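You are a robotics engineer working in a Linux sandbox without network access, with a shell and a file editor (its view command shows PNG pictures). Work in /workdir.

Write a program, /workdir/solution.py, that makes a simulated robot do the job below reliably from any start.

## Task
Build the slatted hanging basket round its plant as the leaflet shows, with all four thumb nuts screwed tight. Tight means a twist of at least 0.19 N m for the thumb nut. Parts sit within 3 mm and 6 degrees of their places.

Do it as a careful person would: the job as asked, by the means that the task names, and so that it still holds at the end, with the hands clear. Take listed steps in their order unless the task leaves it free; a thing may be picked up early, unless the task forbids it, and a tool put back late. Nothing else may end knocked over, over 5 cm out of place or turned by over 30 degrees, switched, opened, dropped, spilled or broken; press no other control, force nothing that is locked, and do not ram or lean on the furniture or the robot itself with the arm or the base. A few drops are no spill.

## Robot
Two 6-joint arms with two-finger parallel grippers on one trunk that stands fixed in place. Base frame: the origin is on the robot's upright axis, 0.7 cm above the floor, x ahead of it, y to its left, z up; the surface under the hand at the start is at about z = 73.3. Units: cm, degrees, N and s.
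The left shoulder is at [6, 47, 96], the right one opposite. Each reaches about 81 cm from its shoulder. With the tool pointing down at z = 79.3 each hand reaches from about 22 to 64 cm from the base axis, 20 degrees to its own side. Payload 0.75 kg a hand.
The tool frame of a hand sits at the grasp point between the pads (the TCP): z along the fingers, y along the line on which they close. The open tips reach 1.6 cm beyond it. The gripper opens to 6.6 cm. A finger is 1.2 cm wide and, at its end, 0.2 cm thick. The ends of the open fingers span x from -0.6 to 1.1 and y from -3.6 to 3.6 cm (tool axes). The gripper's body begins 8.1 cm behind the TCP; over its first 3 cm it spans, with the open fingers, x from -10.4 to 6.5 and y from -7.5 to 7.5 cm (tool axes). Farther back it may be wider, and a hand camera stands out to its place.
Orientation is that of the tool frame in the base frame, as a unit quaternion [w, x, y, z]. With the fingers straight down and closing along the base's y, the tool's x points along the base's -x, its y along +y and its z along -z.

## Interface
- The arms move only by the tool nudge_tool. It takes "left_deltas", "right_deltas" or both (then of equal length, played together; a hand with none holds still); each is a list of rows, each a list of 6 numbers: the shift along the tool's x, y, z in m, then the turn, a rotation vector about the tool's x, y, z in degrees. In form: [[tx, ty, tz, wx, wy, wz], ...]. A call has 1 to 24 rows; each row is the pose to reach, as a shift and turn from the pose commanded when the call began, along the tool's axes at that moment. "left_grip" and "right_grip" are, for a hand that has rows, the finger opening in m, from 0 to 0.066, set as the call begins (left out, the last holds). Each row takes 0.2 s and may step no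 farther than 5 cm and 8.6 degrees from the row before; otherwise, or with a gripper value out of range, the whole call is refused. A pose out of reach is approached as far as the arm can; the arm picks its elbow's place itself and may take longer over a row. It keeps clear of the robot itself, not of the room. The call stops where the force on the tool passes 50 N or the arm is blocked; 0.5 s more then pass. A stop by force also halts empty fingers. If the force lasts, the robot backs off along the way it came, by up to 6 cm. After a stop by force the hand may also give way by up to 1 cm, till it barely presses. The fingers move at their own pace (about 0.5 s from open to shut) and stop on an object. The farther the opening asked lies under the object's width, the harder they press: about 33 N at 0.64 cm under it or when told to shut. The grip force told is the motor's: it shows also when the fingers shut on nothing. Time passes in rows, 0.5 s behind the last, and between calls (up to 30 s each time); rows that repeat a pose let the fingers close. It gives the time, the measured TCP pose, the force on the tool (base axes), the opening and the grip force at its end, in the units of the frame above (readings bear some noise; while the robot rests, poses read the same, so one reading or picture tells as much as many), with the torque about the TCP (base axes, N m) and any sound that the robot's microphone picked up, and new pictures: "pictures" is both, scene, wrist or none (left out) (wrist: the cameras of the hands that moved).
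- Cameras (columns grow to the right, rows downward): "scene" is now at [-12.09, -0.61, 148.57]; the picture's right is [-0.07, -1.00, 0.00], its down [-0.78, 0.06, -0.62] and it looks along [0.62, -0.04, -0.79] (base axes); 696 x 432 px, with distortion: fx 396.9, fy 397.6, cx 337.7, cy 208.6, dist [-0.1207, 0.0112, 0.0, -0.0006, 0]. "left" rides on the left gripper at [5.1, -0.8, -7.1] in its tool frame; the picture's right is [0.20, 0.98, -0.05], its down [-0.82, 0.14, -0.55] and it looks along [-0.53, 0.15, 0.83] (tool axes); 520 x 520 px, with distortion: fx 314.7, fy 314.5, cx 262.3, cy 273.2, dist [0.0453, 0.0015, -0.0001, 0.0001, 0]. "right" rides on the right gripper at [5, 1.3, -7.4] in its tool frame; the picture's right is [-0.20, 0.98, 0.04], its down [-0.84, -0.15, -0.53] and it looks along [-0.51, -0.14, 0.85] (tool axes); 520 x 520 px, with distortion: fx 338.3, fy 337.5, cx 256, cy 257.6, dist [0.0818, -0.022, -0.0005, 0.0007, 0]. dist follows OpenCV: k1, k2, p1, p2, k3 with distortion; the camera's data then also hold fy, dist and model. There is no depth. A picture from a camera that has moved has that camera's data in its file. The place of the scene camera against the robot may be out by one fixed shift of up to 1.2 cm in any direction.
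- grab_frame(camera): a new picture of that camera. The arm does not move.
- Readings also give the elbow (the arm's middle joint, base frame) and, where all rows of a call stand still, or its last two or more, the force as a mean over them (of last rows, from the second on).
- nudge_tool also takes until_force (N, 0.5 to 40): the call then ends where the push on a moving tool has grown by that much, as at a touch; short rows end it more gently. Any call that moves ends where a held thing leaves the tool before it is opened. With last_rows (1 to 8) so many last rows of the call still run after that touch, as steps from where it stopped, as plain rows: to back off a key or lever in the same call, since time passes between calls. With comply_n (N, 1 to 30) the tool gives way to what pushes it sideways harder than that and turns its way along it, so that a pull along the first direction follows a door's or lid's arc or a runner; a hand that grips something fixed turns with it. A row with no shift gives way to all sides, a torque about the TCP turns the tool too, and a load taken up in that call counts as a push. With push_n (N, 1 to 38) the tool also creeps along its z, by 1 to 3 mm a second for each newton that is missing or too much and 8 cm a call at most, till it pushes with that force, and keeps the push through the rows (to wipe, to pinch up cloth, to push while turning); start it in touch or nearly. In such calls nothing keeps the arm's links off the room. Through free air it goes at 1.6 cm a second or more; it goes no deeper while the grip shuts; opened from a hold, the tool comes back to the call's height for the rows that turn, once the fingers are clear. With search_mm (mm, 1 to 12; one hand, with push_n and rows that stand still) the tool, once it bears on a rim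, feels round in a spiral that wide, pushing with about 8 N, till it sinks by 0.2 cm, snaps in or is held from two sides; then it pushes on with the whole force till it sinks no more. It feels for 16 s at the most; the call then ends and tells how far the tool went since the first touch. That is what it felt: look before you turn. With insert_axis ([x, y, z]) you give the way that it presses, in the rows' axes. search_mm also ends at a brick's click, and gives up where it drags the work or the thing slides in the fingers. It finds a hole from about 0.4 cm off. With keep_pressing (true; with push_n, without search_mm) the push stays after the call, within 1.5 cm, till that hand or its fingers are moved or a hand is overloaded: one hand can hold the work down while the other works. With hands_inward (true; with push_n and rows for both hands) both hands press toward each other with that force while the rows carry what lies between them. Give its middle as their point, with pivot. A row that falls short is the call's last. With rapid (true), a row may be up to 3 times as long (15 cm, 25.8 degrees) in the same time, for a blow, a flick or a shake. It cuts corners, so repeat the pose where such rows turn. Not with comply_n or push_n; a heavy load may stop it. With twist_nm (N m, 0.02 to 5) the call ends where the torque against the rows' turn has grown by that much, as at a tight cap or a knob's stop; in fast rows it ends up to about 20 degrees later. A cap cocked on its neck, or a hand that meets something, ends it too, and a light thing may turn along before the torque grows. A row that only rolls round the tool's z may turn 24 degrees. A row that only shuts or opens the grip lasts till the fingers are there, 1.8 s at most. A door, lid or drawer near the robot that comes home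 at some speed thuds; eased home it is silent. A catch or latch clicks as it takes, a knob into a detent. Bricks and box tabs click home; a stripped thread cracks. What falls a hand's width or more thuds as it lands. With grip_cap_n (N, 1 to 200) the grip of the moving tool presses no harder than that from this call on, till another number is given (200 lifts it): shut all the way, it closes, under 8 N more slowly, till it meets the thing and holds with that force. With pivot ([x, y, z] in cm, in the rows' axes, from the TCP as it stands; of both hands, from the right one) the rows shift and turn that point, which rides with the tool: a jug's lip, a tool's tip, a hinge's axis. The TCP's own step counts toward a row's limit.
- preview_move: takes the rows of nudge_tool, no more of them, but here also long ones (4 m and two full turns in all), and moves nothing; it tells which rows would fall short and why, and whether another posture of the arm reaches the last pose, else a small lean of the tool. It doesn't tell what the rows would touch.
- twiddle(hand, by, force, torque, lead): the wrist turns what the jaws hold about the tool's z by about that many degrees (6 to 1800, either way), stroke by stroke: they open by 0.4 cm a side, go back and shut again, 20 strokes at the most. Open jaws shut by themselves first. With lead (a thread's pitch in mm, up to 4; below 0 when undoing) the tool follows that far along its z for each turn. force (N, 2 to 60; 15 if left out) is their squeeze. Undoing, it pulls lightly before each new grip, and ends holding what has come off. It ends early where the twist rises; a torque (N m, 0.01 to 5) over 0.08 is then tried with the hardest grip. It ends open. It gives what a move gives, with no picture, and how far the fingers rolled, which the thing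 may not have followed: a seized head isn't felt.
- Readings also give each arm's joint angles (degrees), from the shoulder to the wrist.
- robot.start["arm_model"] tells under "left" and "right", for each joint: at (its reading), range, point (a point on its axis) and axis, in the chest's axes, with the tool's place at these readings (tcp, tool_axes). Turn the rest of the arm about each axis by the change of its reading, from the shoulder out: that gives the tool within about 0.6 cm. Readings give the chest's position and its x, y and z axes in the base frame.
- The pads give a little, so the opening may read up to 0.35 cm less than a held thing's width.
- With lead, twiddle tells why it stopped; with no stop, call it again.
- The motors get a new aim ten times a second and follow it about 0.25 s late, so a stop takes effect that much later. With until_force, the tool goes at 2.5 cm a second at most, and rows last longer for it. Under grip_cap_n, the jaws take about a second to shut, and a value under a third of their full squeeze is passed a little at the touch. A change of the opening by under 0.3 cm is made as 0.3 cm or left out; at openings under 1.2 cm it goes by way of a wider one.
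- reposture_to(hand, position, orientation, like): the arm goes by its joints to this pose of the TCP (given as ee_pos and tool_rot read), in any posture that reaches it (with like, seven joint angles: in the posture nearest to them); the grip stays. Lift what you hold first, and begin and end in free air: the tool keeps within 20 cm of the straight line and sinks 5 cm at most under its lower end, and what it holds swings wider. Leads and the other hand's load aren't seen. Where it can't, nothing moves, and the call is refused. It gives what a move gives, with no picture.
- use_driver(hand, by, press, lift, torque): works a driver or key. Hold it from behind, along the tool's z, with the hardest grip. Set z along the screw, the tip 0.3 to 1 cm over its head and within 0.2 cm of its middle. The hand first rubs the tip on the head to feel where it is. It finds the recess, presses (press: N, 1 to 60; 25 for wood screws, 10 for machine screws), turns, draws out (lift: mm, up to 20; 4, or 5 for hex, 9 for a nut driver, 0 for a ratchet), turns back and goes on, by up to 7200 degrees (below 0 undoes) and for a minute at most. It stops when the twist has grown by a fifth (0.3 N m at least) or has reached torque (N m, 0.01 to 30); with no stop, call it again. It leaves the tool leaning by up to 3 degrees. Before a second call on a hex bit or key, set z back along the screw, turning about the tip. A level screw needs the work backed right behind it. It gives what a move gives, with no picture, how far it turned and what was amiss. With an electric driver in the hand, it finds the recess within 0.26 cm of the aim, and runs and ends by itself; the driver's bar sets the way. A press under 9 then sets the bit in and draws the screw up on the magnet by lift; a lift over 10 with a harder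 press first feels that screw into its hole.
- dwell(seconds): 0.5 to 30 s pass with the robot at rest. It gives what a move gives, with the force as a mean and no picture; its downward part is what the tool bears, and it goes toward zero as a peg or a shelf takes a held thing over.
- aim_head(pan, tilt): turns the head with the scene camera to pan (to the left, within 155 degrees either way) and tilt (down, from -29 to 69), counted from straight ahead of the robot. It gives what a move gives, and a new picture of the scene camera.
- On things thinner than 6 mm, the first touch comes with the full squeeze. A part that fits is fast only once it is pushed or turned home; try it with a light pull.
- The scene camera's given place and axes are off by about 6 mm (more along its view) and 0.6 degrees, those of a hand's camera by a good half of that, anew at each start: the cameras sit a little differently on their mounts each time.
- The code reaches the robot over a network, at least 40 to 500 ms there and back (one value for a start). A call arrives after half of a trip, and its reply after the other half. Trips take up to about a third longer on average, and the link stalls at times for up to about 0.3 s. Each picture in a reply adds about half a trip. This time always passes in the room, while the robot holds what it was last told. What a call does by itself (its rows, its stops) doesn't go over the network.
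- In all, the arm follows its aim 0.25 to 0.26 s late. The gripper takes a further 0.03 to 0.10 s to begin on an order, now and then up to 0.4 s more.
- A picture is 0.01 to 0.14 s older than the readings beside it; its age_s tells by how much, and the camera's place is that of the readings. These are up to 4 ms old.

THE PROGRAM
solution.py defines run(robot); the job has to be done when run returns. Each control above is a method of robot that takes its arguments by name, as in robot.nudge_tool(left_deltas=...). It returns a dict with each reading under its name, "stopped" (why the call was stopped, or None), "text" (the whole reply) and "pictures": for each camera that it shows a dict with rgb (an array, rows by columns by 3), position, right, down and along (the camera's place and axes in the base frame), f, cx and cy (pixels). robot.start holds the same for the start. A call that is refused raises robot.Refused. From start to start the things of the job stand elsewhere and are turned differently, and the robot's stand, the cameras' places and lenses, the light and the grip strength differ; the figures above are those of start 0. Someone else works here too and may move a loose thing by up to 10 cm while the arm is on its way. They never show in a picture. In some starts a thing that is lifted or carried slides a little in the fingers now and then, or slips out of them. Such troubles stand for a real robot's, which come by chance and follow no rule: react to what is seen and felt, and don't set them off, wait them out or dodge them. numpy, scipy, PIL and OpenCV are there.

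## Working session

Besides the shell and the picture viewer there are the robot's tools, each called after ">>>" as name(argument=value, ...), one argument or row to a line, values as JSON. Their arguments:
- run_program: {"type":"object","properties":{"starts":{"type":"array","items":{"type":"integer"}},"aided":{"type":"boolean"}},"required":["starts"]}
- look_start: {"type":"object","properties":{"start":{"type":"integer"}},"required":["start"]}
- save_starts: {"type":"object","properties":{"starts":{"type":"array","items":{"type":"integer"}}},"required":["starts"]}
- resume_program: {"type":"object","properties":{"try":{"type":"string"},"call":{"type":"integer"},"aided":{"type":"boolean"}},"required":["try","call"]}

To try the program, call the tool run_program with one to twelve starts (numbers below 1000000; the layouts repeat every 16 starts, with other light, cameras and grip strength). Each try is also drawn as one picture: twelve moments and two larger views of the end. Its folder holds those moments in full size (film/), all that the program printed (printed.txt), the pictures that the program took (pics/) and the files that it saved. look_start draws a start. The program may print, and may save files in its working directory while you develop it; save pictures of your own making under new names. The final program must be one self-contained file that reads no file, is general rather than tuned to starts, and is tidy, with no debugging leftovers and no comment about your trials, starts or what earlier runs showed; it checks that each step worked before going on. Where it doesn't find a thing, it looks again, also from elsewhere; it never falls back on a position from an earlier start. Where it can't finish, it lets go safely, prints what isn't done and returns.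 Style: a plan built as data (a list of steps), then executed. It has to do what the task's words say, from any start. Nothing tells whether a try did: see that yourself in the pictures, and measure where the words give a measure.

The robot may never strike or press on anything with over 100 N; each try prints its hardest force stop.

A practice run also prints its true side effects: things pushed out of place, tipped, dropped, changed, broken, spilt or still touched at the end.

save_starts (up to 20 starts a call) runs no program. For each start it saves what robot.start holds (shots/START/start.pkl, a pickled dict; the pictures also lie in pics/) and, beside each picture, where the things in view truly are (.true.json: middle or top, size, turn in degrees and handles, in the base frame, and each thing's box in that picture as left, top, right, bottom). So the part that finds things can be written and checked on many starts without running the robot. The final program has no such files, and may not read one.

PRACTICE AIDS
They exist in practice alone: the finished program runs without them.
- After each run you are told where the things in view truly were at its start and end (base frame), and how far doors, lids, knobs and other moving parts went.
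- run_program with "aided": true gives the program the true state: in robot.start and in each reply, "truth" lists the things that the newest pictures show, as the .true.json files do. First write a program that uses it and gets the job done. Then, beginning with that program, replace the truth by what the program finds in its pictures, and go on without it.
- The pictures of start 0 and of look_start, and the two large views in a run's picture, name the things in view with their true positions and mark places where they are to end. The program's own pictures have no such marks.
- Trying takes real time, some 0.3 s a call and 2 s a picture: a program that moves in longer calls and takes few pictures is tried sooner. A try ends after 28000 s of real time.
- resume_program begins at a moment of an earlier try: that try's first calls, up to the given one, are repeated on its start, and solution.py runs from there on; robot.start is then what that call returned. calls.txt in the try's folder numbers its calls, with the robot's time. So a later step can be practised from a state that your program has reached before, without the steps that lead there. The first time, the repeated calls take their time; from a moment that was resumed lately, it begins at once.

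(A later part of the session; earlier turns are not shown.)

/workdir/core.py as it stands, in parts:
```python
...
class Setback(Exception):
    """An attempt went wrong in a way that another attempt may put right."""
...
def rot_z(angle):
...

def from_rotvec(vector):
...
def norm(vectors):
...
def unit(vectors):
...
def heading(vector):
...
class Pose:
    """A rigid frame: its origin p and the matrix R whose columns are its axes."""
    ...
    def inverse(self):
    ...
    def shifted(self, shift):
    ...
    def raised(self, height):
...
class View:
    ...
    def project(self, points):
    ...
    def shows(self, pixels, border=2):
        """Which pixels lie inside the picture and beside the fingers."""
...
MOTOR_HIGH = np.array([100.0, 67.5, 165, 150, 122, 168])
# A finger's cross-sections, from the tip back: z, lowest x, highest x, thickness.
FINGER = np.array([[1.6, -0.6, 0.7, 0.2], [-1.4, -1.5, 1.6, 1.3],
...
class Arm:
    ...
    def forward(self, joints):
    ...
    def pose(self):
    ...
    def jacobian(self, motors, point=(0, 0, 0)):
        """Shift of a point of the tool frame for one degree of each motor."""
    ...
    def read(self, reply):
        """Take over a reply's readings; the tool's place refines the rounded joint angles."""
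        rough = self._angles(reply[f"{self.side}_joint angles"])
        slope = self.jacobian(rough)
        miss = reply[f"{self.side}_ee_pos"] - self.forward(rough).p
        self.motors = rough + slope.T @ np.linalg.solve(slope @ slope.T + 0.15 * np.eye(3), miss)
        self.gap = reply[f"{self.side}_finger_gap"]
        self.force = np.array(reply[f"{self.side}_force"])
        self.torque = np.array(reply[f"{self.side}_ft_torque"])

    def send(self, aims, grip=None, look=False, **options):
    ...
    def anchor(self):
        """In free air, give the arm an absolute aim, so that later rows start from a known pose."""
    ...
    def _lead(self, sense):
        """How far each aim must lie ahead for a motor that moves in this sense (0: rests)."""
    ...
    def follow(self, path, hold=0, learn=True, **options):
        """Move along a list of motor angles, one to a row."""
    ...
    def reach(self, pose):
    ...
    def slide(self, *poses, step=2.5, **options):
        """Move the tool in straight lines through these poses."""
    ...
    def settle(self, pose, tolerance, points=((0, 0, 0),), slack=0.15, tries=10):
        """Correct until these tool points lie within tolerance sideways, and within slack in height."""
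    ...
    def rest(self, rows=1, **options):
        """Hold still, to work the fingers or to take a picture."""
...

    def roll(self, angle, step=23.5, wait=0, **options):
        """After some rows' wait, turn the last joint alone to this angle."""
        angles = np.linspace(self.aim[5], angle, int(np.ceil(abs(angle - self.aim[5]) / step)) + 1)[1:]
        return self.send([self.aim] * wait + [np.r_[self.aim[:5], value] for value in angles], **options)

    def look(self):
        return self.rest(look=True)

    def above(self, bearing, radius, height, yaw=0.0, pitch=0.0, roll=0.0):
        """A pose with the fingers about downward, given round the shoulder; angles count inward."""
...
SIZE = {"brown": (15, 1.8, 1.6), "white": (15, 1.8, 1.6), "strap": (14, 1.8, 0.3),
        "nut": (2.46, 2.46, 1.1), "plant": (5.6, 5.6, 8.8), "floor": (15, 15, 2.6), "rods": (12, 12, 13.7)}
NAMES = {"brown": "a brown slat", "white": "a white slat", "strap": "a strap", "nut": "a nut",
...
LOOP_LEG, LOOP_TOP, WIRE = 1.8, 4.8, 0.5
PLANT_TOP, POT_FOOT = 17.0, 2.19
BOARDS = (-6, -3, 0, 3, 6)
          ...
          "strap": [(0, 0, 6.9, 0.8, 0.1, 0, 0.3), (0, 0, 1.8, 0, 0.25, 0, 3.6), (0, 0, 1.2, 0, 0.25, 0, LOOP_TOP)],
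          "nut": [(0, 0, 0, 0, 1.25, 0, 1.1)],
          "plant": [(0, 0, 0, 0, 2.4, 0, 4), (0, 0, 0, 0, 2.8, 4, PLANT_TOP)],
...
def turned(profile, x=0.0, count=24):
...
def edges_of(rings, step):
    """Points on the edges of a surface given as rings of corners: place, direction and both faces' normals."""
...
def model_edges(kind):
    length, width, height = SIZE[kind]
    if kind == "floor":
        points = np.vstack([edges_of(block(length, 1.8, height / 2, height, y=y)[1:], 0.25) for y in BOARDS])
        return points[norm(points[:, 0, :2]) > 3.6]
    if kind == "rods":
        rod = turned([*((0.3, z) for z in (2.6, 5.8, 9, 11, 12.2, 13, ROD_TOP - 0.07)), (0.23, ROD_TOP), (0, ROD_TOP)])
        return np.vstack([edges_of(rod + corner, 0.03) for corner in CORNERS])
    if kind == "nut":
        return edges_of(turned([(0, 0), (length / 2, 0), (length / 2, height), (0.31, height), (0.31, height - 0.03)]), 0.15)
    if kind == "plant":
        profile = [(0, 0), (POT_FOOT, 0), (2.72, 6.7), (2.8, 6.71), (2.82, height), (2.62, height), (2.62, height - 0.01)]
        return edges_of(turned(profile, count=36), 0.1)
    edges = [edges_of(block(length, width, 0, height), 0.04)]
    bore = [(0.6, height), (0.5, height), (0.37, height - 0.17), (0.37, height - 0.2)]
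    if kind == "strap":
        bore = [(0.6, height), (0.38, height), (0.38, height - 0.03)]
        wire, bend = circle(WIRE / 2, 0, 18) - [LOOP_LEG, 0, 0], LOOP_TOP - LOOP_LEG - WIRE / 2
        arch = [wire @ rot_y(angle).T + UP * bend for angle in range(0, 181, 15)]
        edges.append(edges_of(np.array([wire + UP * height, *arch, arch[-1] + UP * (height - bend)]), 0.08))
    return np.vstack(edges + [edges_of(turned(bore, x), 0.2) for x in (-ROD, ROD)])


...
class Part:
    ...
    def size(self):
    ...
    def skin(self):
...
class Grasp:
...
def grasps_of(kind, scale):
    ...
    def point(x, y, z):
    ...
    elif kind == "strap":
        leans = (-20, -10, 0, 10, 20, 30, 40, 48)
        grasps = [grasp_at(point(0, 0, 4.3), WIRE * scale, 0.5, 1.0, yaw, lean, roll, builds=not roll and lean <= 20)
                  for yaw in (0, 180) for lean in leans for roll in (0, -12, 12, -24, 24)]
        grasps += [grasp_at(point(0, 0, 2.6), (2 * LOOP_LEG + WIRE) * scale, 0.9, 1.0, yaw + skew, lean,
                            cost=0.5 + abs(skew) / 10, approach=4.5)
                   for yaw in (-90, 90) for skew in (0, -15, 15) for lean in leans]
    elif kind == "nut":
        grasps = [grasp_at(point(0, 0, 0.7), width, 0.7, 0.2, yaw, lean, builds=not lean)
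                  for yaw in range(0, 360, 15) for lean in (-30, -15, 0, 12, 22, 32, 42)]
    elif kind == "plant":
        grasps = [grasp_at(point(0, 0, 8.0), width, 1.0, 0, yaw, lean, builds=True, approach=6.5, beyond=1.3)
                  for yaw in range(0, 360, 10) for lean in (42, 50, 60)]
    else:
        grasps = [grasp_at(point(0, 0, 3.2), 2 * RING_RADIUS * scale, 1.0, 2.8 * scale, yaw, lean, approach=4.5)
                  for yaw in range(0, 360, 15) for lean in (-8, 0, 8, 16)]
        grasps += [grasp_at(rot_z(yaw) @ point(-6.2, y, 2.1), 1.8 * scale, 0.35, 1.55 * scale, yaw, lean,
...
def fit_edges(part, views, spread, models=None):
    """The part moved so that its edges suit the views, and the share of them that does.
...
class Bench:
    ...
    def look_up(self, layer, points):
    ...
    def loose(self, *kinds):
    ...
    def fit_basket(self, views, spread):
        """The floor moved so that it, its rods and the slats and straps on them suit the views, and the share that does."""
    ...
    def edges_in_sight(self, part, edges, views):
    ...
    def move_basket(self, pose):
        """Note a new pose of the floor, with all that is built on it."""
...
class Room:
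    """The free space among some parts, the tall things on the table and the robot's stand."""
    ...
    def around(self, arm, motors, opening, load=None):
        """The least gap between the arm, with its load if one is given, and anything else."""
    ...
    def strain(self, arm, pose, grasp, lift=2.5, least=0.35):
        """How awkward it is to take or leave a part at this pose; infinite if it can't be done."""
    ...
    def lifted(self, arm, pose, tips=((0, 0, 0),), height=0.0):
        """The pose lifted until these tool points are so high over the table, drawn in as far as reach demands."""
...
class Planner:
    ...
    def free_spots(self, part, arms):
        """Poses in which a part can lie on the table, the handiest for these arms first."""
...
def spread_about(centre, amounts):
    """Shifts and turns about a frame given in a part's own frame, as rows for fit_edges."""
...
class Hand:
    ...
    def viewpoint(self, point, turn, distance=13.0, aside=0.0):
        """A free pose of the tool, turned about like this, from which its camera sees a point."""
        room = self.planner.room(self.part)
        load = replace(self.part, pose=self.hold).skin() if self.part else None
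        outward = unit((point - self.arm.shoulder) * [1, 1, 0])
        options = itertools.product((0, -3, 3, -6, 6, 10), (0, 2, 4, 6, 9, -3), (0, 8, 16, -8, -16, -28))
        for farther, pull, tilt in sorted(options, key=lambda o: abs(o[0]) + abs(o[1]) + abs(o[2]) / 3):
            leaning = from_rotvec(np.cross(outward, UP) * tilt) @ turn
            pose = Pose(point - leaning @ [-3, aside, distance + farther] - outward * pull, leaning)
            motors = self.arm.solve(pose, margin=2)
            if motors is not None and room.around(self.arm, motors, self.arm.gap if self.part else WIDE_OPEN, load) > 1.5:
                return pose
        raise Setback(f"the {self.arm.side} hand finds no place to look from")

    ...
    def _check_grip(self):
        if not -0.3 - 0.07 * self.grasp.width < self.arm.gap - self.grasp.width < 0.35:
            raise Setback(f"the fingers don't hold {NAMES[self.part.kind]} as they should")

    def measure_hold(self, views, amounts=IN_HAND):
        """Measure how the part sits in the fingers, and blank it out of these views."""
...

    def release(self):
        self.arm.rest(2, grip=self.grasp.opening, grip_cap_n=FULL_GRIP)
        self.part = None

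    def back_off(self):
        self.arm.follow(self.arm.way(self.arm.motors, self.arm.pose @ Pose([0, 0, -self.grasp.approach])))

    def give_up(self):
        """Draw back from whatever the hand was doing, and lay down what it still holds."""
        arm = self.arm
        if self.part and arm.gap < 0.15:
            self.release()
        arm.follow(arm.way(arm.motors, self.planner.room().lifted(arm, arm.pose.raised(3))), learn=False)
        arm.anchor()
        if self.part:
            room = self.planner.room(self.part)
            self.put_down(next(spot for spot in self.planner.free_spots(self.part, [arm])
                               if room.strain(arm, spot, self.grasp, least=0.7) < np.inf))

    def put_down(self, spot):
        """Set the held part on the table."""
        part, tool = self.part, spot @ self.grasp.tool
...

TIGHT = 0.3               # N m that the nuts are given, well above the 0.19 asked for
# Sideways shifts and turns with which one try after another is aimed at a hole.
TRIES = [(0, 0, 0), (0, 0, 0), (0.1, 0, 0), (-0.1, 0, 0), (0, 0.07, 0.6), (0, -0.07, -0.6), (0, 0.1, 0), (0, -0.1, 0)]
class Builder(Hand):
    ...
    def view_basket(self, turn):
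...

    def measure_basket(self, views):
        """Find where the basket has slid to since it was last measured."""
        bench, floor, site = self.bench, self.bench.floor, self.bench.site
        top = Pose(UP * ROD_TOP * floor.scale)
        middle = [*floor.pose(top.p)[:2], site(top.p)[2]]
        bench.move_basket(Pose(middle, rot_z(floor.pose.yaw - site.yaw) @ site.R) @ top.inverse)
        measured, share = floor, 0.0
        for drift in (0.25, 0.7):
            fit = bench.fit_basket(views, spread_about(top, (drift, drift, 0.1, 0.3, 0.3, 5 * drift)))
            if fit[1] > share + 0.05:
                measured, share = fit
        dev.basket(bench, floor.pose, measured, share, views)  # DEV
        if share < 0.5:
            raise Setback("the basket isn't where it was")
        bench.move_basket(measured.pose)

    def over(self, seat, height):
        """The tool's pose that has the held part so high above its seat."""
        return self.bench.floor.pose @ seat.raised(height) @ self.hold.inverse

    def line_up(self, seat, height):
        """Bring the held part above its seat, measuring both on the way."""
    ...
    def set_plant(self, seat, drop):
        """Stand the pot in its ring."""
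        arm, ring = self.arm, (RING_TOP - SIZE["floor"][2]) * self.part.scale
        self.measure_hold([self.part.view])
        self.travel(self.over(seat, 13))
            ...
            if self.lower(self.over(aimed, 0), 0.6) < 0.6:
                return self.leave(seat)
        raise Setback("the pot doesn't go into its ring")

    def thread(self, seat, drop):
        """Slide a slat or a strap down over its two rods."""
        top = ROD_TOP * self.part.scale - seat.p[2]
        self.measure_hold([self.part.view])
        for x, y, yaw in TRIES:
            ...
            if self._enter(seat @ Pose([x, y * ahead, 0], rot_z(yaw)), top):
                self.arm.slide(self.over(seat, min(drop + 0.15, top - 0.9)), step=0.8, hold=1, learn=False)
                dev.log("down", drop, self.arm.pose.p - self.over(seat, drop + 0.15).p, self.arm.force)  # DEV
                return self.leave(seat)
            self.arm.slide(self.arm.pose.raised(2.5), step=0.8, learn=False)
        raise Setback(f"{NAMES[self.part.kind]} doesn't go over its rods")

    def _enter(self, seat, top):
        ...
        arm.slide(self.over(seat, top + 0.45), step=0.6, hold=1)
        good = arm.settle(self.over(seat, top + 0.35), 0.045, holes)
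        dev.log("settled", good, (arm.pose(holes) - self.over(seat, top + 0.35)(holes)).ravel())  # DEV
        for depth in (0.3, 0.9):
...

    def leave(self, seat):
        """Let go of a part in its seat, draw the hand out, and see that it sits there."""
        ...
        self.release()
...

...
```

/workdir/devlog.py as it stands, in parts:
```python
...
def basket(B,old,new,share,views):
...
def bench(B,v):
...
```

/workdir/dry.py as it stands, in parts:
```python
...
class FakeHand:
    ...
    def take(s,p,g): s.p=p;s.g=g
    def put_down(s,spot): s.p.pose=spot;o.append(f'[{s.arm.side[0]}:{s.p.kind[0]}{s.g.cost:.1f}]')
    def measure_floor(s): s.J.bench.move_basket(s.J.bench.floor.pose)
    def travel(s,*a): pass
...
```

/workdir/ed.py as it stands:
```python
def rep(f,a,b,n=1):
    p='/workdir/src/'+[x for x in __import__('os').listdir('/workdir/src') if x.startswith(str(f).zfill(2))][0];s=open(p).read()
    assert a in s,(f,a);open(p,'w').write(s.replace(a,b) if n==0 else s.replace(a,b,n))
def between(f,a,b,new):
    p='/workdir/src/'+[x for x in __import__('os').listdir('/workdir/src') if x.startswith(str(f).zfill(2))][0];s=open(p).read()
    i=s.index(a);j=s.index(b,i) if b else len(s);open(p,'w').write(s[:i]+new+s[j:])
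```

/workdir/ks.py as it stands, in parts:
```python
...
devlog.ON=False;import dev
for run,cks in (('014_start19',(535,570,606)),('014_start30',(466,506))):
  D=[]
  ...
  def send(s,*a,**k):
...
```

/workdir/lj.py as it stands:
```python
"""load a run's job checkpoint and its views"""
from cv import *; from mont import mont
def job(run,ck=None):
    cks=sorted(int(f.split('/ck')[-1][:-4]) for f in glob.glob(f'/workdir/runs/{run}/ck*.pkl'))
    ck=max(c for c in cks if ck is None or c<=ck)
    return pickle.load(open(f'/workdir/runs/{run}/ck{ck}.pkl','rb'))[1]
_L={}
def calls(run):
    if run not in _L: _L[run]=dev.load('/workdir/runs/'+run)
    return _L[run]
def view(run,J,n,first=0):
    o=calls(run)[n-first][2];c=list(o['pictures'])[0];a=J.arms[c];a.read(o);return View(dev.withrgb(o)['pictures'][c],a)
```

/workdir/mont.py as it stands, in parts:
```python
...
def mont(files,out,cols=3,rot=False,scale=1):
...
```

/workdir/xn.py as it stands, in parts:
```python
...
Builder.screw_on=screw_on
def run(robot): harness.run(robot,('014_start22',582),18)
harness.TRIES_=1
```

```bash
cd /workdir && grep -h -B4 -A3 SETBACK runs/014_start5/log.txt runs/014_start19/log.txt | cut -c1-210 | sed 's/  */ /g'; grep -h " seat " runs/014_start*/log.txt | sed 's/[][]/ /g' | awk '{printf "%s %s z%s p%s | ", substr($3,1,1),$5,$8,$10} NR%15==0{print ""}'
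```

```text
[506] look strap share 0.79 [-0.18 -0.04 -0.04] [-0.08 0.13 -0.28] z 73.28
[507] look strap share 0.79 [ 0.09 -0.02 0.09] [-0.03 -0. 0.03] z 73.37
[514] at grasp [ 0.1 -0.1 0.05] [ 0.3 -0.6 -0.7]
[515] gap 0.2 0.49
[517] !!! SETBACK the fingers don't hold a strap as they should
[537] bench 73.46 0.98 pbbbbbbbbwwwwsfsnnnn
[537] TAKE strap [30.11 -0.29 73.25] 1.25 0.0 drop 0
[539] look strap share 0.87 [-0.11 0.05 0.1 ] [-0.06 0.1 -0.11] z 73.35
--
[612] look nut share 0.89 [-0.01 -0.03 0.06] [0. 0. 0.] z 73.81
[616] at grasp [0.03 0.05 0.03] [-1.4 -1.7 0.8]
[617] gap 2.44 2.42
[618] hold nut share 0.91 [ 0.04 0.03 -0.04] [ 0.33 -0.01 0. ]
[618] !!! SETBACK the right hand finds no place to look from
[622] lower 0.0 [0.01 0.02 0.29] [-3.7 -4.6 6.9]
[623] lower -0.25 [0.07 0.09 0.3 ] [-3.4 -5.6 10. ]
[643] bench 73.46 0.98 pbbbbbbbbwwwwssnfnnn
--
[645] look nut share 0.98 [-0.04 -0.15 0.2 ] [0. 0. 0.] z 73.82
[646] look nut share 0.96 [-0.04 -0.01 0.16] [0. 0. 0.] z 73.98
[649] at grasp [ 0.05 -0.02 0.09] [-2.1 -5.2 0.7]
[650] gap 2.44 2.42
[651] !!! SETBACK the right arm was stopped: stopped in row 4 (right hand): the held thing left the tool; the commanded pose is now the measured one
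[672] bench 73.46 0.98 pbbbbbbbbwwwwssnfnnn
[672] TAKE nut [28.93 -9.1 73.74] 1.18 0.0 drop 1.18
[674] look nut share 0.97 [-0.02 -0.11 0.1 ] [0. 0. 0.] z 73.84
[675] look nut share 0.96 [-0.05 -0.03 0.13] [0. 0. 0.] z 73.97
[678] at grasp [-0.02 0.05 0.01] [-1. -0.8 0. ]
[679] gap 2.44 2.42
[680] hold nut share 0.86 [ 0.07 -0.03 -0.13] [-0.11 -0.45 -0. ]
[680] !!! SETBACK the right hand finds no place to look from
Traceback (most recent call last):
 File "/workdir/harness.py", line 21, in run
 action(job,*args);break
--
[92] === STEP 4 thread a brown slat of layer 1 on the rods t 212.0 real 167
[92] TAKE brown [ 54.28 -46.86 73.45] 5.07 0.0 drop 3.5
[93] look brown share 0.86 [ 0.02 -0.01 -0.02] [-0.22 0.09 -0.15] z 73.43
[94] look brown share 0.45 [ 0.03 0.01 -0.05] [-0.04 -0.01 0.13] z 73.38
[94] !!! SETBACK a brown slat doesn't look as expected
[112] bench 73.41 0.96 pbfbbbbbbbwwwwssnnnn
[112] TAKE brown [ 60.94 -46.53 73.39] 4.3 0.27 drop 2.1
[113] look brown share 0.81 [0.01 0.05 0.01] [-0.1 -0.06 -0.07] z 73.4
p 0.69 z0.24 p-0.23 | b 0.91 z0.04 p0.09 | b 0.92 z0.02 p-0.29 | b 0.82 z-0. p-0.05 | b 0.81 z-0.02 p0. | w 0.9 z0.07 p-0.65 | w 0.89 z-0.04 p0.18 | w 0.82 z0.02 p0.08 | w 0.85 z-0.01 p-0.1 | b 0.86 z0.13 p-0.43 | b 0.91 z-0.04 p-0.11 | b 0.87 z0.06 p0.53 | b 0.87 z-0.04 p0.19 | s 0.9 z0. p0.94 | s 0.88 z-0.01 p0.55 | 
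p 0.72 z0.26 p-0.1 | b 0.86 z0.03 p0.03 | b 0.91 z0.03 p0.14 | b 0.93 z0.11 p0.26 | b 0.89 z0.04 p-0.22 | w 0.96 z0.05 p-0.25 | w 0.93 z0.02 p-0.2 | w 0.93 z-0.04 p-0.21 | w 0.97 z0.02 p-0.18 | b 0.86 z-0.05 p0.27 | b 0.92 z-0.01 p-0.03 | b 0.9 z0.01 p0.06 | b 0.83 z-0.03 p0.08 | s 0.85 z-0.03 p0.15 | s 0.81 z-0.05 p0.31 | 
p 0.76 z0.12 p1.79 | b 0.9 z0.1 p0.31 | b 0.93 z0.03 p-0.04 | b 0.95 z0.02 p0.17 | b 0.92 z0.07 p-0.26 | w 0.94 z0.03 p-0.24 | w 0.95 z0.03 p-0.03 | w 0.94 z0.07 p-0.36 | w 0.93 z0.08 p-0.02 | b 0.94 z0.01 p0.11 | b 0.87 z0.01 p0.45 | b 0.84 z-0.1 p0.13 | b 0.78 z0.23 p-1.71 | s 0.81 z0.07 p-0.13 | s 0.75 z-0.07 p0.6 | 
p 0.76 z0.23 p0.52 | b 0.81 z0.05 p-0.34 | b 0.9 z0.03 p-0.07 | b 0.9 z-0.03 p0.22 | b 0.81 z-0.05 p-0.06 | w 0.9 z-0.03 p0.27 | w 0.95 z0.07 p-0.63 | w 0.9 z0.1 p-0.57 | w 0.93 z-0.03 p-0.15 | b 0.83 z0.13 p1.06 | b 0.87 z0.03 p0.07 | b 0.85 z-0.1 p0. | b 0.88 z-0.06 p0.14 | s 0.77 z0.16 p-1.24 | s 0.87 z0.23 p-1.42 | 
```

```bash
cd /workdir && cat > t11.py <<'E'
from lj import *
import re
for run in ('014_start19','014_start5','014_start22','014_start30'):
    L=open(f'runs/{run}/log.txt').read().split('\n')
    for k in ('brown','white','strap','nut'): print(k,np.round(np.mean([float(l.split()[-1]) for l in L if f'look {k}' in l][1::2]),2),end=' ')
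    print()
    ns=[int(l[1:l.index(']')]) for l in L if 'look nut' in l and float(l.split()[4])>.8]
    for a,b in zip(ns,ns[1:]):
        if b!=a+1: continue
        J=job(run,a);vs=[view(run,J,a),view(run,J,b)]
        nut=replace(J.bench.loose('nut')[0]);t=vs[1].tool;nut.pose=Pose(t([0,0,4.8]))
        nut,_=fit_edges(nut,vs,(.3,.3,.3,0,0,0,0))
        z0=nut.pose.p[2]
        for _ in range(3): nut,s=fit_edges(nut,vs,(.3,.3,.3,0,0,0,.03))
        print('  ',a,round(z0,2),'->',round(nut.pose.p[2],2),'scale',round(nut.scale/J.bench.floor.scale,3),round(s,2),'mat',J.bench.look_up(J.bench.from_mat,nut.pose.p).round(1),'bench',round(J.bench.height,2))
E
python t11.py
```

```text
brown 73.42 white 73.39 strap 73.36 nut 73.85 
   573 73.88 -> 73.46 scale 1.034 0.95 mat 3.1 bench 73.41
   607 73.84 -> 73.76 scale 1.007 0.91 mat 2.1 bench 73.41
   655 73.84 -> 73.82 scale 1.005 0.98 mat 3.0 bench 73.41
   720 73.8 -> 73.57 scale 1.023 0.91 mat 4.7 bench 73.41
brown 73.36 white 73.31 strap 73.34 nut 73.92 
   558 73.95 -> 73.97 scale 0.998 0.89 mat 10.6 bench 73.46
   611 73.78 -> 73.68 scale 1.017 0.9 mat 3.7 bench 73.46
   645 74.01 -> 74.15 scale 0.991 0.94 mat 3.5 bench 73.46
   674 73.99 -> 74.33 scale 0.974 0.97 mat 3.5 bench 73.46
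brown 72.9 white 72.9 strap 72.83 nut 73.38 
   584 73.38 -> 73.39 scale 1.002 0.87 mat 8.3 bench 72.94
   649 73.42 -> 73.43 scale 0.997 0.88 mat 18.2 bench 72.94
brown 74.65 white 74.69 strap 74.68 nut 75.09 
   39 74.87 -> 75.1 scale 0.971 0.85 mat 8.3 bench 74.69
   508 75.05 -> 74.93 scale 1.013 0.85 mat 25.0 bench 74.69
   565 75.03 -> 74.9 scale 1.012 0.99 mat 14.1 bench 74.69
   583 75.17 -> 75.31 scale 0.99 0.88 mat 12.0 bench 74.69
   649 75.12 -> 75.42 scale 0.967 0.88 mat 34.0 bench 74.69
   662 75.14 -> 75.04 scale 1.014 0.85 mat 9.7 bench 74.69
   702 75.23 -> 75.12 scale 1.011 0.84 mat 9.7 bench 74.69
```

```bash
cd /workdir && cat > t12.py <<'E'
from lj import *
run='014_start19';J=job(run,763);J0=job(run,570);L=calls(run)
ims=[]
def crops(nuts,rng):
    c=[]
    for n in rng:
        if not L[n][2]['pictures']: continue
        p=list(L[n][2]['pictures'].values())[0]
        for nut in nuts:
            d=nut.pose.p-p['position'];u=unit(d)
            if u@p['along']>.8: c.append((norm(d)/60-u[2],n,nut))
    out=[]
    for s,n,nut in sorted(c,key=lambda x:x[0]):
        v=view(run,J,n);px=v.project(nut.pose.p+UP*.5)
        if not v.shows(px,45): continue
        x,y=px.astype(int);out.append(cv2.resize(v.rgb[y-35:y+35,x-35:x+35,::-1],None,fx=4.4,fy=4.4,interpolation=cv2.INTER_CUBIC))
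        if len(out)==4: break
    return out
ims=crops(J0.bench.loose('nut'),range(40,570))+crops([p for p in job(run,606).bench.parts if p.kind=='nut' and p.built],range(606,763))
mont(ims,'tmp/m.jpg',4,True)
E
python t12.py
```

```text
(no output)
```

View /workdir/tmp/m.jpg

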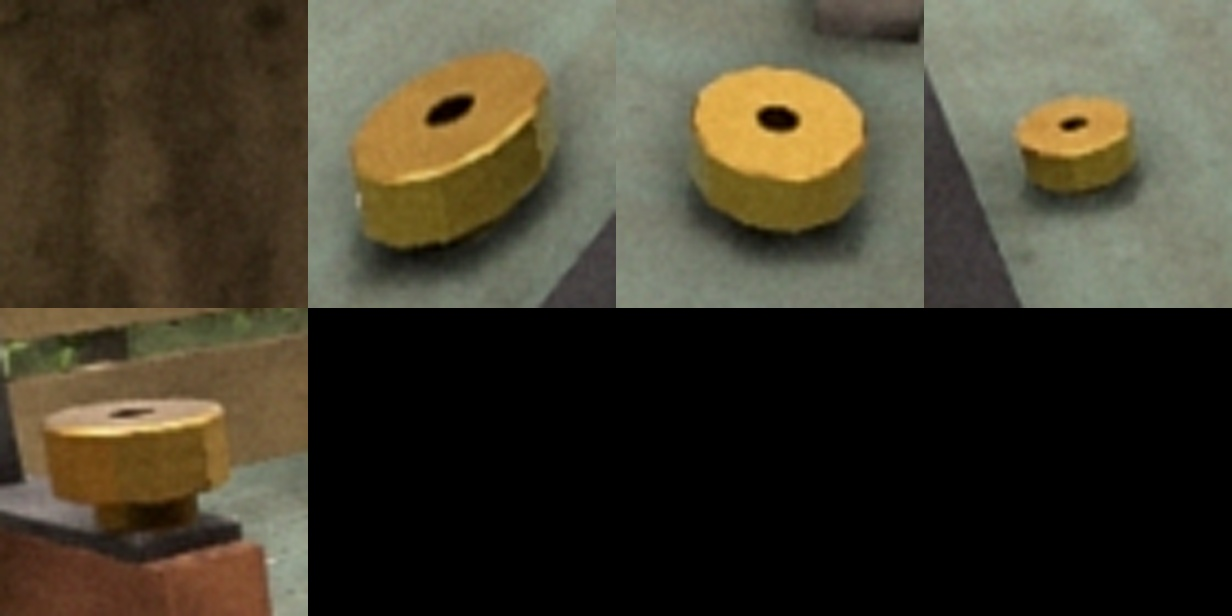

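```bash
cd /workdir && cp -r src tmp/src_014 && python - <<'E'
from ed import *
# nut with hub
rep(40,'"nut": (2.46, 2.46, 1.1)','"nut": (2.46, 2.46, 1.58)')
rep(40,'"nut": [(0, 0, 0, 0, 1.25, 0, 1.1)],','"nut": [(0, 0, 0, 0, HUB_RADIUS, 0, HUB_TOP), (0, 0, 0, 0, 1.25, HUB_TOP, 1.58)],')
rep(40,'PLANT_TOP, POT_FOOT','HUB_RADIUS, HUB_TOP = 0.68, 0.48\nPLANT_TOP, POT_FOOT')
rep(40,'''        return edges_of(turned([(0, 0), (length / 2, 0), (length / 2, height), (0.31, height), (0.31, height - 0.03)]), 0.15)
''','''        head = [(0, HUB_TOP), (length / 2, HUB_TOP), (length / 2, height), (0.31, height), (0.31, height - 0.03)]
        return edges_of(turned(head), 0.15)
''')
rep(40,'point(0, 0, 0.7), width, 0.7, 0.2, yaw','point(0, 0, 1.05), width, 0.7, 0.45 - abs(lean) / 250, yaw')
# arm: twist and pressing
rep(20,"# A finger's cross","STIFFNESS = np.array([3.5, 3.7, 3.9, 1.0, 1.0, 0.25])      # of the motors, in N m for each degree\n# A finger's cross")
rep(20,'''        self.torque = np.array(reply[f"{self.side}_ft_torque"])
''','''        self.twist = -self.forward(self.motors).R[:, 2] @ reply[f"{self.side}_ft_torque"]
''')
between(20,"    def roll(","    def look(",'''    def roll(self, angle, **options):
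        """Turn the last joint alone to this angle."""
        angles = np.linspace(self.aim[5], angle, int(abs(angle - self.aim[5]) / 23.5) + 2)[1:]
        return self.send([np.r_[self.aim[:5], value] for value in angles], **options)

    def press(self, force):
        """Push with this force (N) on whatever keeps the tool where it is."""
        torques = self.jacobian(self.motors + self.offsets).T @ force * np.degrees(0.01)
        self.sense[:] = 0
        aim = self.motors + self._lead(self.sense) + torques / STIFFNESS
        aim[5] = self.motors[5]
        self.send([(self.aim + aim) / 2, aim])

''')
rep(20,'''    def look(self):
        return self.rest(look=True)

''','')
# hand
between(80,"    def release(","    def put_down(",'''    def release(self):
        self.arm.rest(2, grip=self.grasp.opening, grip_cap_n=FULL_GRIP)
        self.part = None

    def back_off(self):
        self.arm.follow(self.arm.way(self.arm.motors, self.arm.pose @ Pose([0, 0, -self.grasp.approach])))

    def give_up(self):
        """Draw back from whatever the hand was doing, and lay down the loose part that it may still hold."""
        arm = self.arm
        if self.grasp and arm.gap < self.grasp.opening - 0.3 and (not self.part or arm.gap < 0.12):
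            arm.press(np.zeros(3))
            self.release()
        arm.follow(arm.way(arm.motors, self.planner.room().lifted(arm, arm.pose.raised(3))), learn=False)
        arm.anchor()
        if self.part:
            room = self.planner.room(self.part)
            self.put_down(next(spot for spot in self.planner.free_spots(self.part, [arm])
                               if room.strain(arm, spot, self.grasp, least=0.7) < np.inf))

''')
rep(80,'''        options = itertools.product((0, -3, 3, -6, 6, 10), (0, 2, 4, 6, 9, -3), (0, 8, 16, -8, -16, -28))
        for farther, pull, tilt in sorted(options, key=lambda o: abs(o[0]) + abs(o[1]) + abs(o[2]) / 3):
            leaning = from_rotvec(np.cross(outward, UP) * tilt) @ turn
''','''        options = itertools.product((0, -3, 3, -6, 6, 10), (0, 2, 4, 6, 9, -3), (0, 8, 16, -8, -16, -28), (0, -25, 25))
        for farther, pull, tilt, yaw in sorted(options, key=lambda option: np.abs(option) @ [1, 1, 0.33, 0.2]):
            leaning = from_rotvec(np.cross(outward, UP) * tilt) @ rot_z(yaw) @ turn
''')
rep(80,"-0.3 - 0.07 * self.grasp.width <","-0.35 - 0.06 * self.grasp.width <")
# builder
rep(85,"TIGHT = 0.3               # N m that the nuts are given, well above the 0.19 asked for\n",
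"""# Twists in N m: the sign that a nut has come down, the least that counts as tight (0.19 and a margin), the aim.
SEATED, TIGHT, SNUG = 0.13, 0.26, 0.31
""")
rep(85,'''                self.arm.slide(self.over(seat, min(drop + 0.15, top - 0.9)), step=0.8, hold=1, learn=False)
                dev.log("down", drop, self.arm.pose.p - self.over(seat, drop + 0.15).p, self.arm.force)  # DEV
                return self.leave(seat)
''','''                self.commit(seat)
                arm.slide(self.over(seat, min(drop + 0.15, top - 0.9)), step=0.8, hold=1, learn=False)
                dev.log("down", drop, self.arm.pose.p - self.over(seat, drop + 0.15).p, self.arm.force)  # DEV
                self.release()
                clear = self.bench.floor.at(UP * ROD_TOP)[2] + 3
                return arm.slide(arm.pose.raised(max(2.5, clear - arm.pose.p[2])), step=1.5)
''')
rep(85,"self.arm.slide(self.arm.pose.raised(2.5), step=0.8, learn=False)","arm.slide(arm.pose.raised(2.5), step=0.8, learn=False)")
rep(85,"        top = ROD_TOP * self.part.scale - seat.p[2]\n","        arm, top = self.arm, ROD_TOP * self.part.scale - seat.p[2]\n")
rep(85,'''                return self.leave(seat)
        raise Setback("the pot''','''                self.commit(seat)
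                self.release()
                return self.back_off()
        raise Setback("the pot''')
rep(85,'''        good = arm.settle(self.over(seat, top + 0.35), 0.045, holes)
        dev.log("settled", good,''','''        arm.settle(self.over(seat, top + 0.35), 0.045, holes)
        dev.log("settled",''')
between(85,"    def leave(",None,'''    def commit(self, seat):
        """From here on the held part belongs to the basket, and is not to be carried off again."""
        self.part.pose, self.part.built = self.bench.floor.pose @ seat, True
        self.part = None

    def check_seat(self, part):
        """See that a part sits in its seat, if need be from several sides."""
        middle, views, turn = part.pose(UP * part.size[2] / 2), [], self.arm.pose.R
        for yaw in (0, -45, 45):
            views.append(self.travel(self.viewpoint(middle, turn, 16), grip=WIDE_OPEN, look=True))
            self.measure_basket(views)
            edges = self.bench.edges_in_sight(part, model_edges(part.kind), views)
            measured, share = fit_edges(part, views, (0.06, 0.06, 0.4, 0.5, 2, 0.4, 0), edges)
            dev.fit("seat", part, measured, share, views[-1])  # DEV
            if share > 0.55 and np.abs(measured.skin() - part.skin())[:, 2].max() < 0.55:
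                return
            turn = rot_z(heading(middle - self.arm.shoulder) + yaw) @ FINGERS_DOWN
        raise Setback(f"{NAMES[part.kind]} doesn't sit in its seat")

    def turning_range(self, tool):
        """The widest run of the last joint's angles in which the hand stays clear of the plant and the leaflet."""
        room = Room(self.bench, [part for part in self.bench.parts if part.kind == "plant"])
        motors = self.arm.reach(Pose(tool.p, self.along_rods(tool.p)))
        angles = np.arange(-160, 161, 8)
        runs = ndimage.label([room.around(self.arm, np.r_[motors[:5], angle], 3.5) > 0.2 for angle in angles])[0]
        if np.bincount(runs, runs > 0).max() < 8:
            raise Setback("there is no room to turn a nut")
        return angles[runs == np.bincount(runs, runs > 0).argmax()][[0, -1]]

    def along_rods(self, place, angle=0.0):
        """The turn of a tool at this place that points down the rods, with its last joint at this angle."""
        floor = self.bench.floor.pose
        turn = floor.R @ rot_z(heading(place - self.arm.shoulder) - floor.yaw) @ FINGERS_DOWN
        return turn @ rot_z(angle - self.arm.reach(Pose(place, turn))[5])

    def start_nut(self, seat, top):
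        """Set the held nut on its rod and give it its first turn."""
        arm, floor, tool = self.arm, self.bench.floor, self.over(seat, 0)
        self.measure_hold([self.part.view])
        first, last = self.turning_range(tool)
        seat = seat @ Pose(R=rot_z(-heading(tool.R.T @ self.along_rods(tool.p, max(first, -135))[:, 0])))
        for x, y, _ in TRIES:
            self.line_up(seat, top + 2.2)
            aimed = seat.shifted([x, y, 0])
            arm.slide(self.over(aimed, top + 0.45), step=0.6, hold=1)
            arm.settle(self.over(aimed, top + 0.35), 0.045, [self.hold.p])
            arm.slide(self.over(aimed, top - 0.7), step=0.3, hold=1, learn=False)
            dev.log("pressed", arm.pose.p - self.over(seat, top).p, arm.force, first, last)  # DEV
            if floor.pose.inverse(arm.pose(self.hold.p))[2] < seat.p[2] + top - 0.28:
                self.commit(seat)
                arm.press(-4 * UP)
                arm.roll(last)
                arm.press(np.zeros(3))
                return arm.rest(2, grip=self.grasp.width + 1)
            arm.slide(arm.pose.raised(2.5), step=0.8, learn=False)
        raise Setback("a nut doesn't go onto its rod")

    def tighten(self, nut):
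        """Turn a nut that is on its rod, stroke by stroke, until the wrist feels it tight."""
        arm, opening, twist = self.arm, nut.size[1] + 1, 0.0
        grip = UP * (HUB_TOP + 0.25 + FINGERTIP)
        first, last = self.turning_range(nut.pose @ Pose(grip))
        if norm(arm.pose.p - nut.pose(grip)) > 1.5:
            turn = self.along_rods(nut.pose(grip), (first + last) / 2)
            self.measure_basket([self.view_basket(turn), self.travel(Pose(nut.pose(grip + 3 * UP), turn), grip=opening, look=True)])
            arm.settle(Pose(nut.pose(grip + 2 * UP), turn), 0.1, tries=4)
            arm.slide(Pose(nut.pose(grip), turn), step=0.6, hold=1)
        for _ in range(int(5000 / (last - first))):
            height = self.measure_nut(nut, arm.rest(2, grip=opening, look=True))
            if twist >= TIGHT:
                break
            arm.settle(Pose(nut.pose(grip), self.along_rods(nut.pose(grip), arm.motors[5])), 0.12, tries=4)
            arm.roll(first)
            arm.rest(2, grip=0)
            twist = self.stroke(last, firmly=twist > SEATED)
        arm.slide(arm.pose.raised(3.5), step=1.0)
        print(f"a nut was turned with {twist:.2f} N m and stands {height:.1f} cm off its strap")  # DEV
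        if twist < TIGHT or height > 0.5:
            raise Setback("a nut doesn't come tight on its strap")

    def stroke(self, last, firmly):
        """Turn the gripped nut until it is snug or the wrist at its end. Returns the twist that it took.

        The hand presses the basket down and a little inward meanwhile, so that it doesn't turn along.
        """
        arm, floor, twists, since = self.arm, self.bench.floor, [0.0], 0
        before, inward = arm.pose.p, unit((floor.pose.p - arm.pose.p) * [1, 1, 0])
        arm.press(inward * 4 - UP * 28 if firmly else inward - UP * 20)
        while arm.aim[5] < last and since < 9 and np.mean(twists[-2:]) < SNUG:
            if since == 2:
                arm.press(inward * 4 - UP * 28)
            arm.roll(min(last, arm.aim[5] + (10 if since else 40)))
            twists.append(arm.twist)
            since = since + 1 if max(twists[-2:]) > SEATED else 0
        dev.log("stroke", np.array(twists[1:]), arm.force, arm.pose.p - before)  # DEV
        arm.press(np.zeros(3))
        self.bench.move_basket(floor.pose.shifted((arm.pose.p - before) * [1, 1, 0]))
        return np.convolve(twists, [0.5, 0.5]).max()

    def measure_nut(self, nut, view):
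        """Measure the basket, and how high a nut on its rod still stands above its seat."""
        self.measure_basket([view], nut.pose.p)
        measured, share = fit_edges(nut, [view], (0.03, 0.03, 0.4, 0, 0, 0, 0))
        dev.fit("nut", nut, measured, share, view)  # DEV
        if share < 0.4:
            raise Setback("a nut isn't on its rod")
        return measured.pose.p[2] - nut.pose.p[2]


''')
between(85,"    def measure_basket(","    def over(",'''    def measure_basket(self, views, pivot=None):
        """Find where the basket has slid to since it was last measured, or how far it has turned about a pivot."""
        bench, floor, site = self.bench, self.bench.floor, self.bench.site
        top = Pose(UP * ROD_TOP * floor.scale)
        middle = [*floor.pose(top.p)[:2], site(top.p)[2]]
        last = Pose(middle, rot_z(floor.pose.yaw - site.yaw) @ site.R) @ top.inverse
        guesses = [(last, 0.25), (last, 0.7)]
        if pivot is not None:
            guesses += [(Pose(pivot, rot_z(-turn)) @ last.shifted(-pivot), 0.5) for turn in range(6, 100, 6)]
        measured, share = replace(floor, pose=last), 0.0
        for count, (guess, drift) in enumerate(guesses):
            if count < 2 or share < 0.62:
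                bench.move_basket(guess)
                fit = bench.fit_basket(views, spread_about(top, (drift, drift, 0.1, 0.3, 0.3, 5 * drift)))
                if fit[1] > share + 0.05:
                    measured, share = fit
        bench.move_basket(measured.pose if share >= 0.5 else last)
        dev.basket(bench, last, measured, share, views)  # DEV
        if share < 0.5:
            raise Setback("the basket isn't where it was")

''')
E
cat dry.py; cat t5.py | head -40
```

```text
from cv import *; import time
class FakeHand:
    def __init__(s,arm,J): s.arm,s.J=arm,J
    def take(s,p,g): s.p=p;s.g=g
    def put_down(s,spot): s.p.pose=spot;o.append(f'[{s.arm.side[0]}:{s.p.kind[0]}{s.g.cost:.1f}]')
    def measure_floor(s): s.J.bench.move_basket(s.J.bench.floor.pose)
    def travel(s,*a): pass
    def thread(s,seat,drop): s.p.pose=s.J.bench.floor.pose@seat;s.p.built=True;o.append(f'{s.p.kind[0]}{s.g.cost:.1f}'+(f'/{drop:.1f}' if drop and s.p.kind!='nut' else ''))
    set_plant=screw_on=thread
devlog.ON=False
for k in map(int,sys.argv[1:]):
    a,B=pickle.load(open(f'cache/bench{k}.pkl','rb'));J=Job.__new__(Job);J.arms=a;J.bench=B;J.planner=P=Planner(B,list(a.values()));J.busy=None;J.hands={x:FakeHand(x,J) for x in a.values()};t0=time.time();o=[];f0=B.floor.pose
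    for t,f,args in PLAN[1:]:
        try: f(J,*args)
        except Setback as e: o.append(f'<<{e} {[p.pose.p[:2].round().tolist() for p in B.loose(*args[:1])][:2]}>>')
        if B.site is None: break
    print(k,f'{P.builder.side} {P.builder.reach_to(f0.p):.0f}->{P.builder.reach_to(B.floor.pose.p):.0f} by {norm(f0.p-B.floor.pose.p):.0f} mat {B.look_up(B.from_mat,B.floor.pose.p):.0f}',*o,'%.0fs'%(time.time()-t0),flush=True)
from cv import *; import time; from mont import mont
def plot(B,v):
    im=(B.chart(v,0).colour[...,::-1]*150).clip(0,255).astype(np.uint8).copy()
    for m,c in ((B.from_edge>0,(255,255,0)),(B.from_tall==0,(0,0,255)),(B.from_mat<0,(255,0,255))): cv2.drawContours(im,cv2.findContours(m.astype(np.uint8),0,1)[0],-1,c,1)
    for p in B.parts:
        for q in ((p.skin()-B.points[0,0])/B.CELL).round().astype(int): im[q[0]%im.shape[0],q[1]%im.shape[1]]={'brown':(255,0,0),'white':(0,0,0),'strap':(0,255,255),'nut':(0,0,255)}.get(p.kind,(0,255,0))
    return im[::-1,::-1][:,90:]
if __name__=='__main__':
  out=[]
  for k in RUNS:
    a,z,v,e,sc,T=get(k);s=T[2]['size'][0]/15;t0=time.time()
    B=Bench(v,z);B.take_stock(v)
    print(k,round(B.floor.scale/s,3),*[p.kind[0]+('' if p.kind=='nut' else '%.1f'%min(norm(p.pose.p[:2]-t['centre'][:2]) for t in T if p.kind.replace('plant','potted') in t['name'])) for p in B.parts],'%.0fs'%(time.time()-t0))
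    al=B.open&(np.abs(B.floor.pose.inverse(B.points)[...,:2]).max(-1)>7.8*s)&(norm((B.points-B.parts[1].pose.p)[...,:2])>3);ch={h:B.chart(v,h,B.parts[1:2]) for h in(.3,1.3)}
    print('     ',*[f"{kd} {np.array([m[0] for m in ch[.3 if kd=='strap' else 1.3].match(kd,s,al,.1)][n-1:n+1])}" for kd,n in KIT.items()])
    out.append(plot(B,v));pickle.dump((a,B),open(f'cache/bench{k}.pkl','wb'))
  mont(out,'tmp/m.jpg',3,scale=.75)
```

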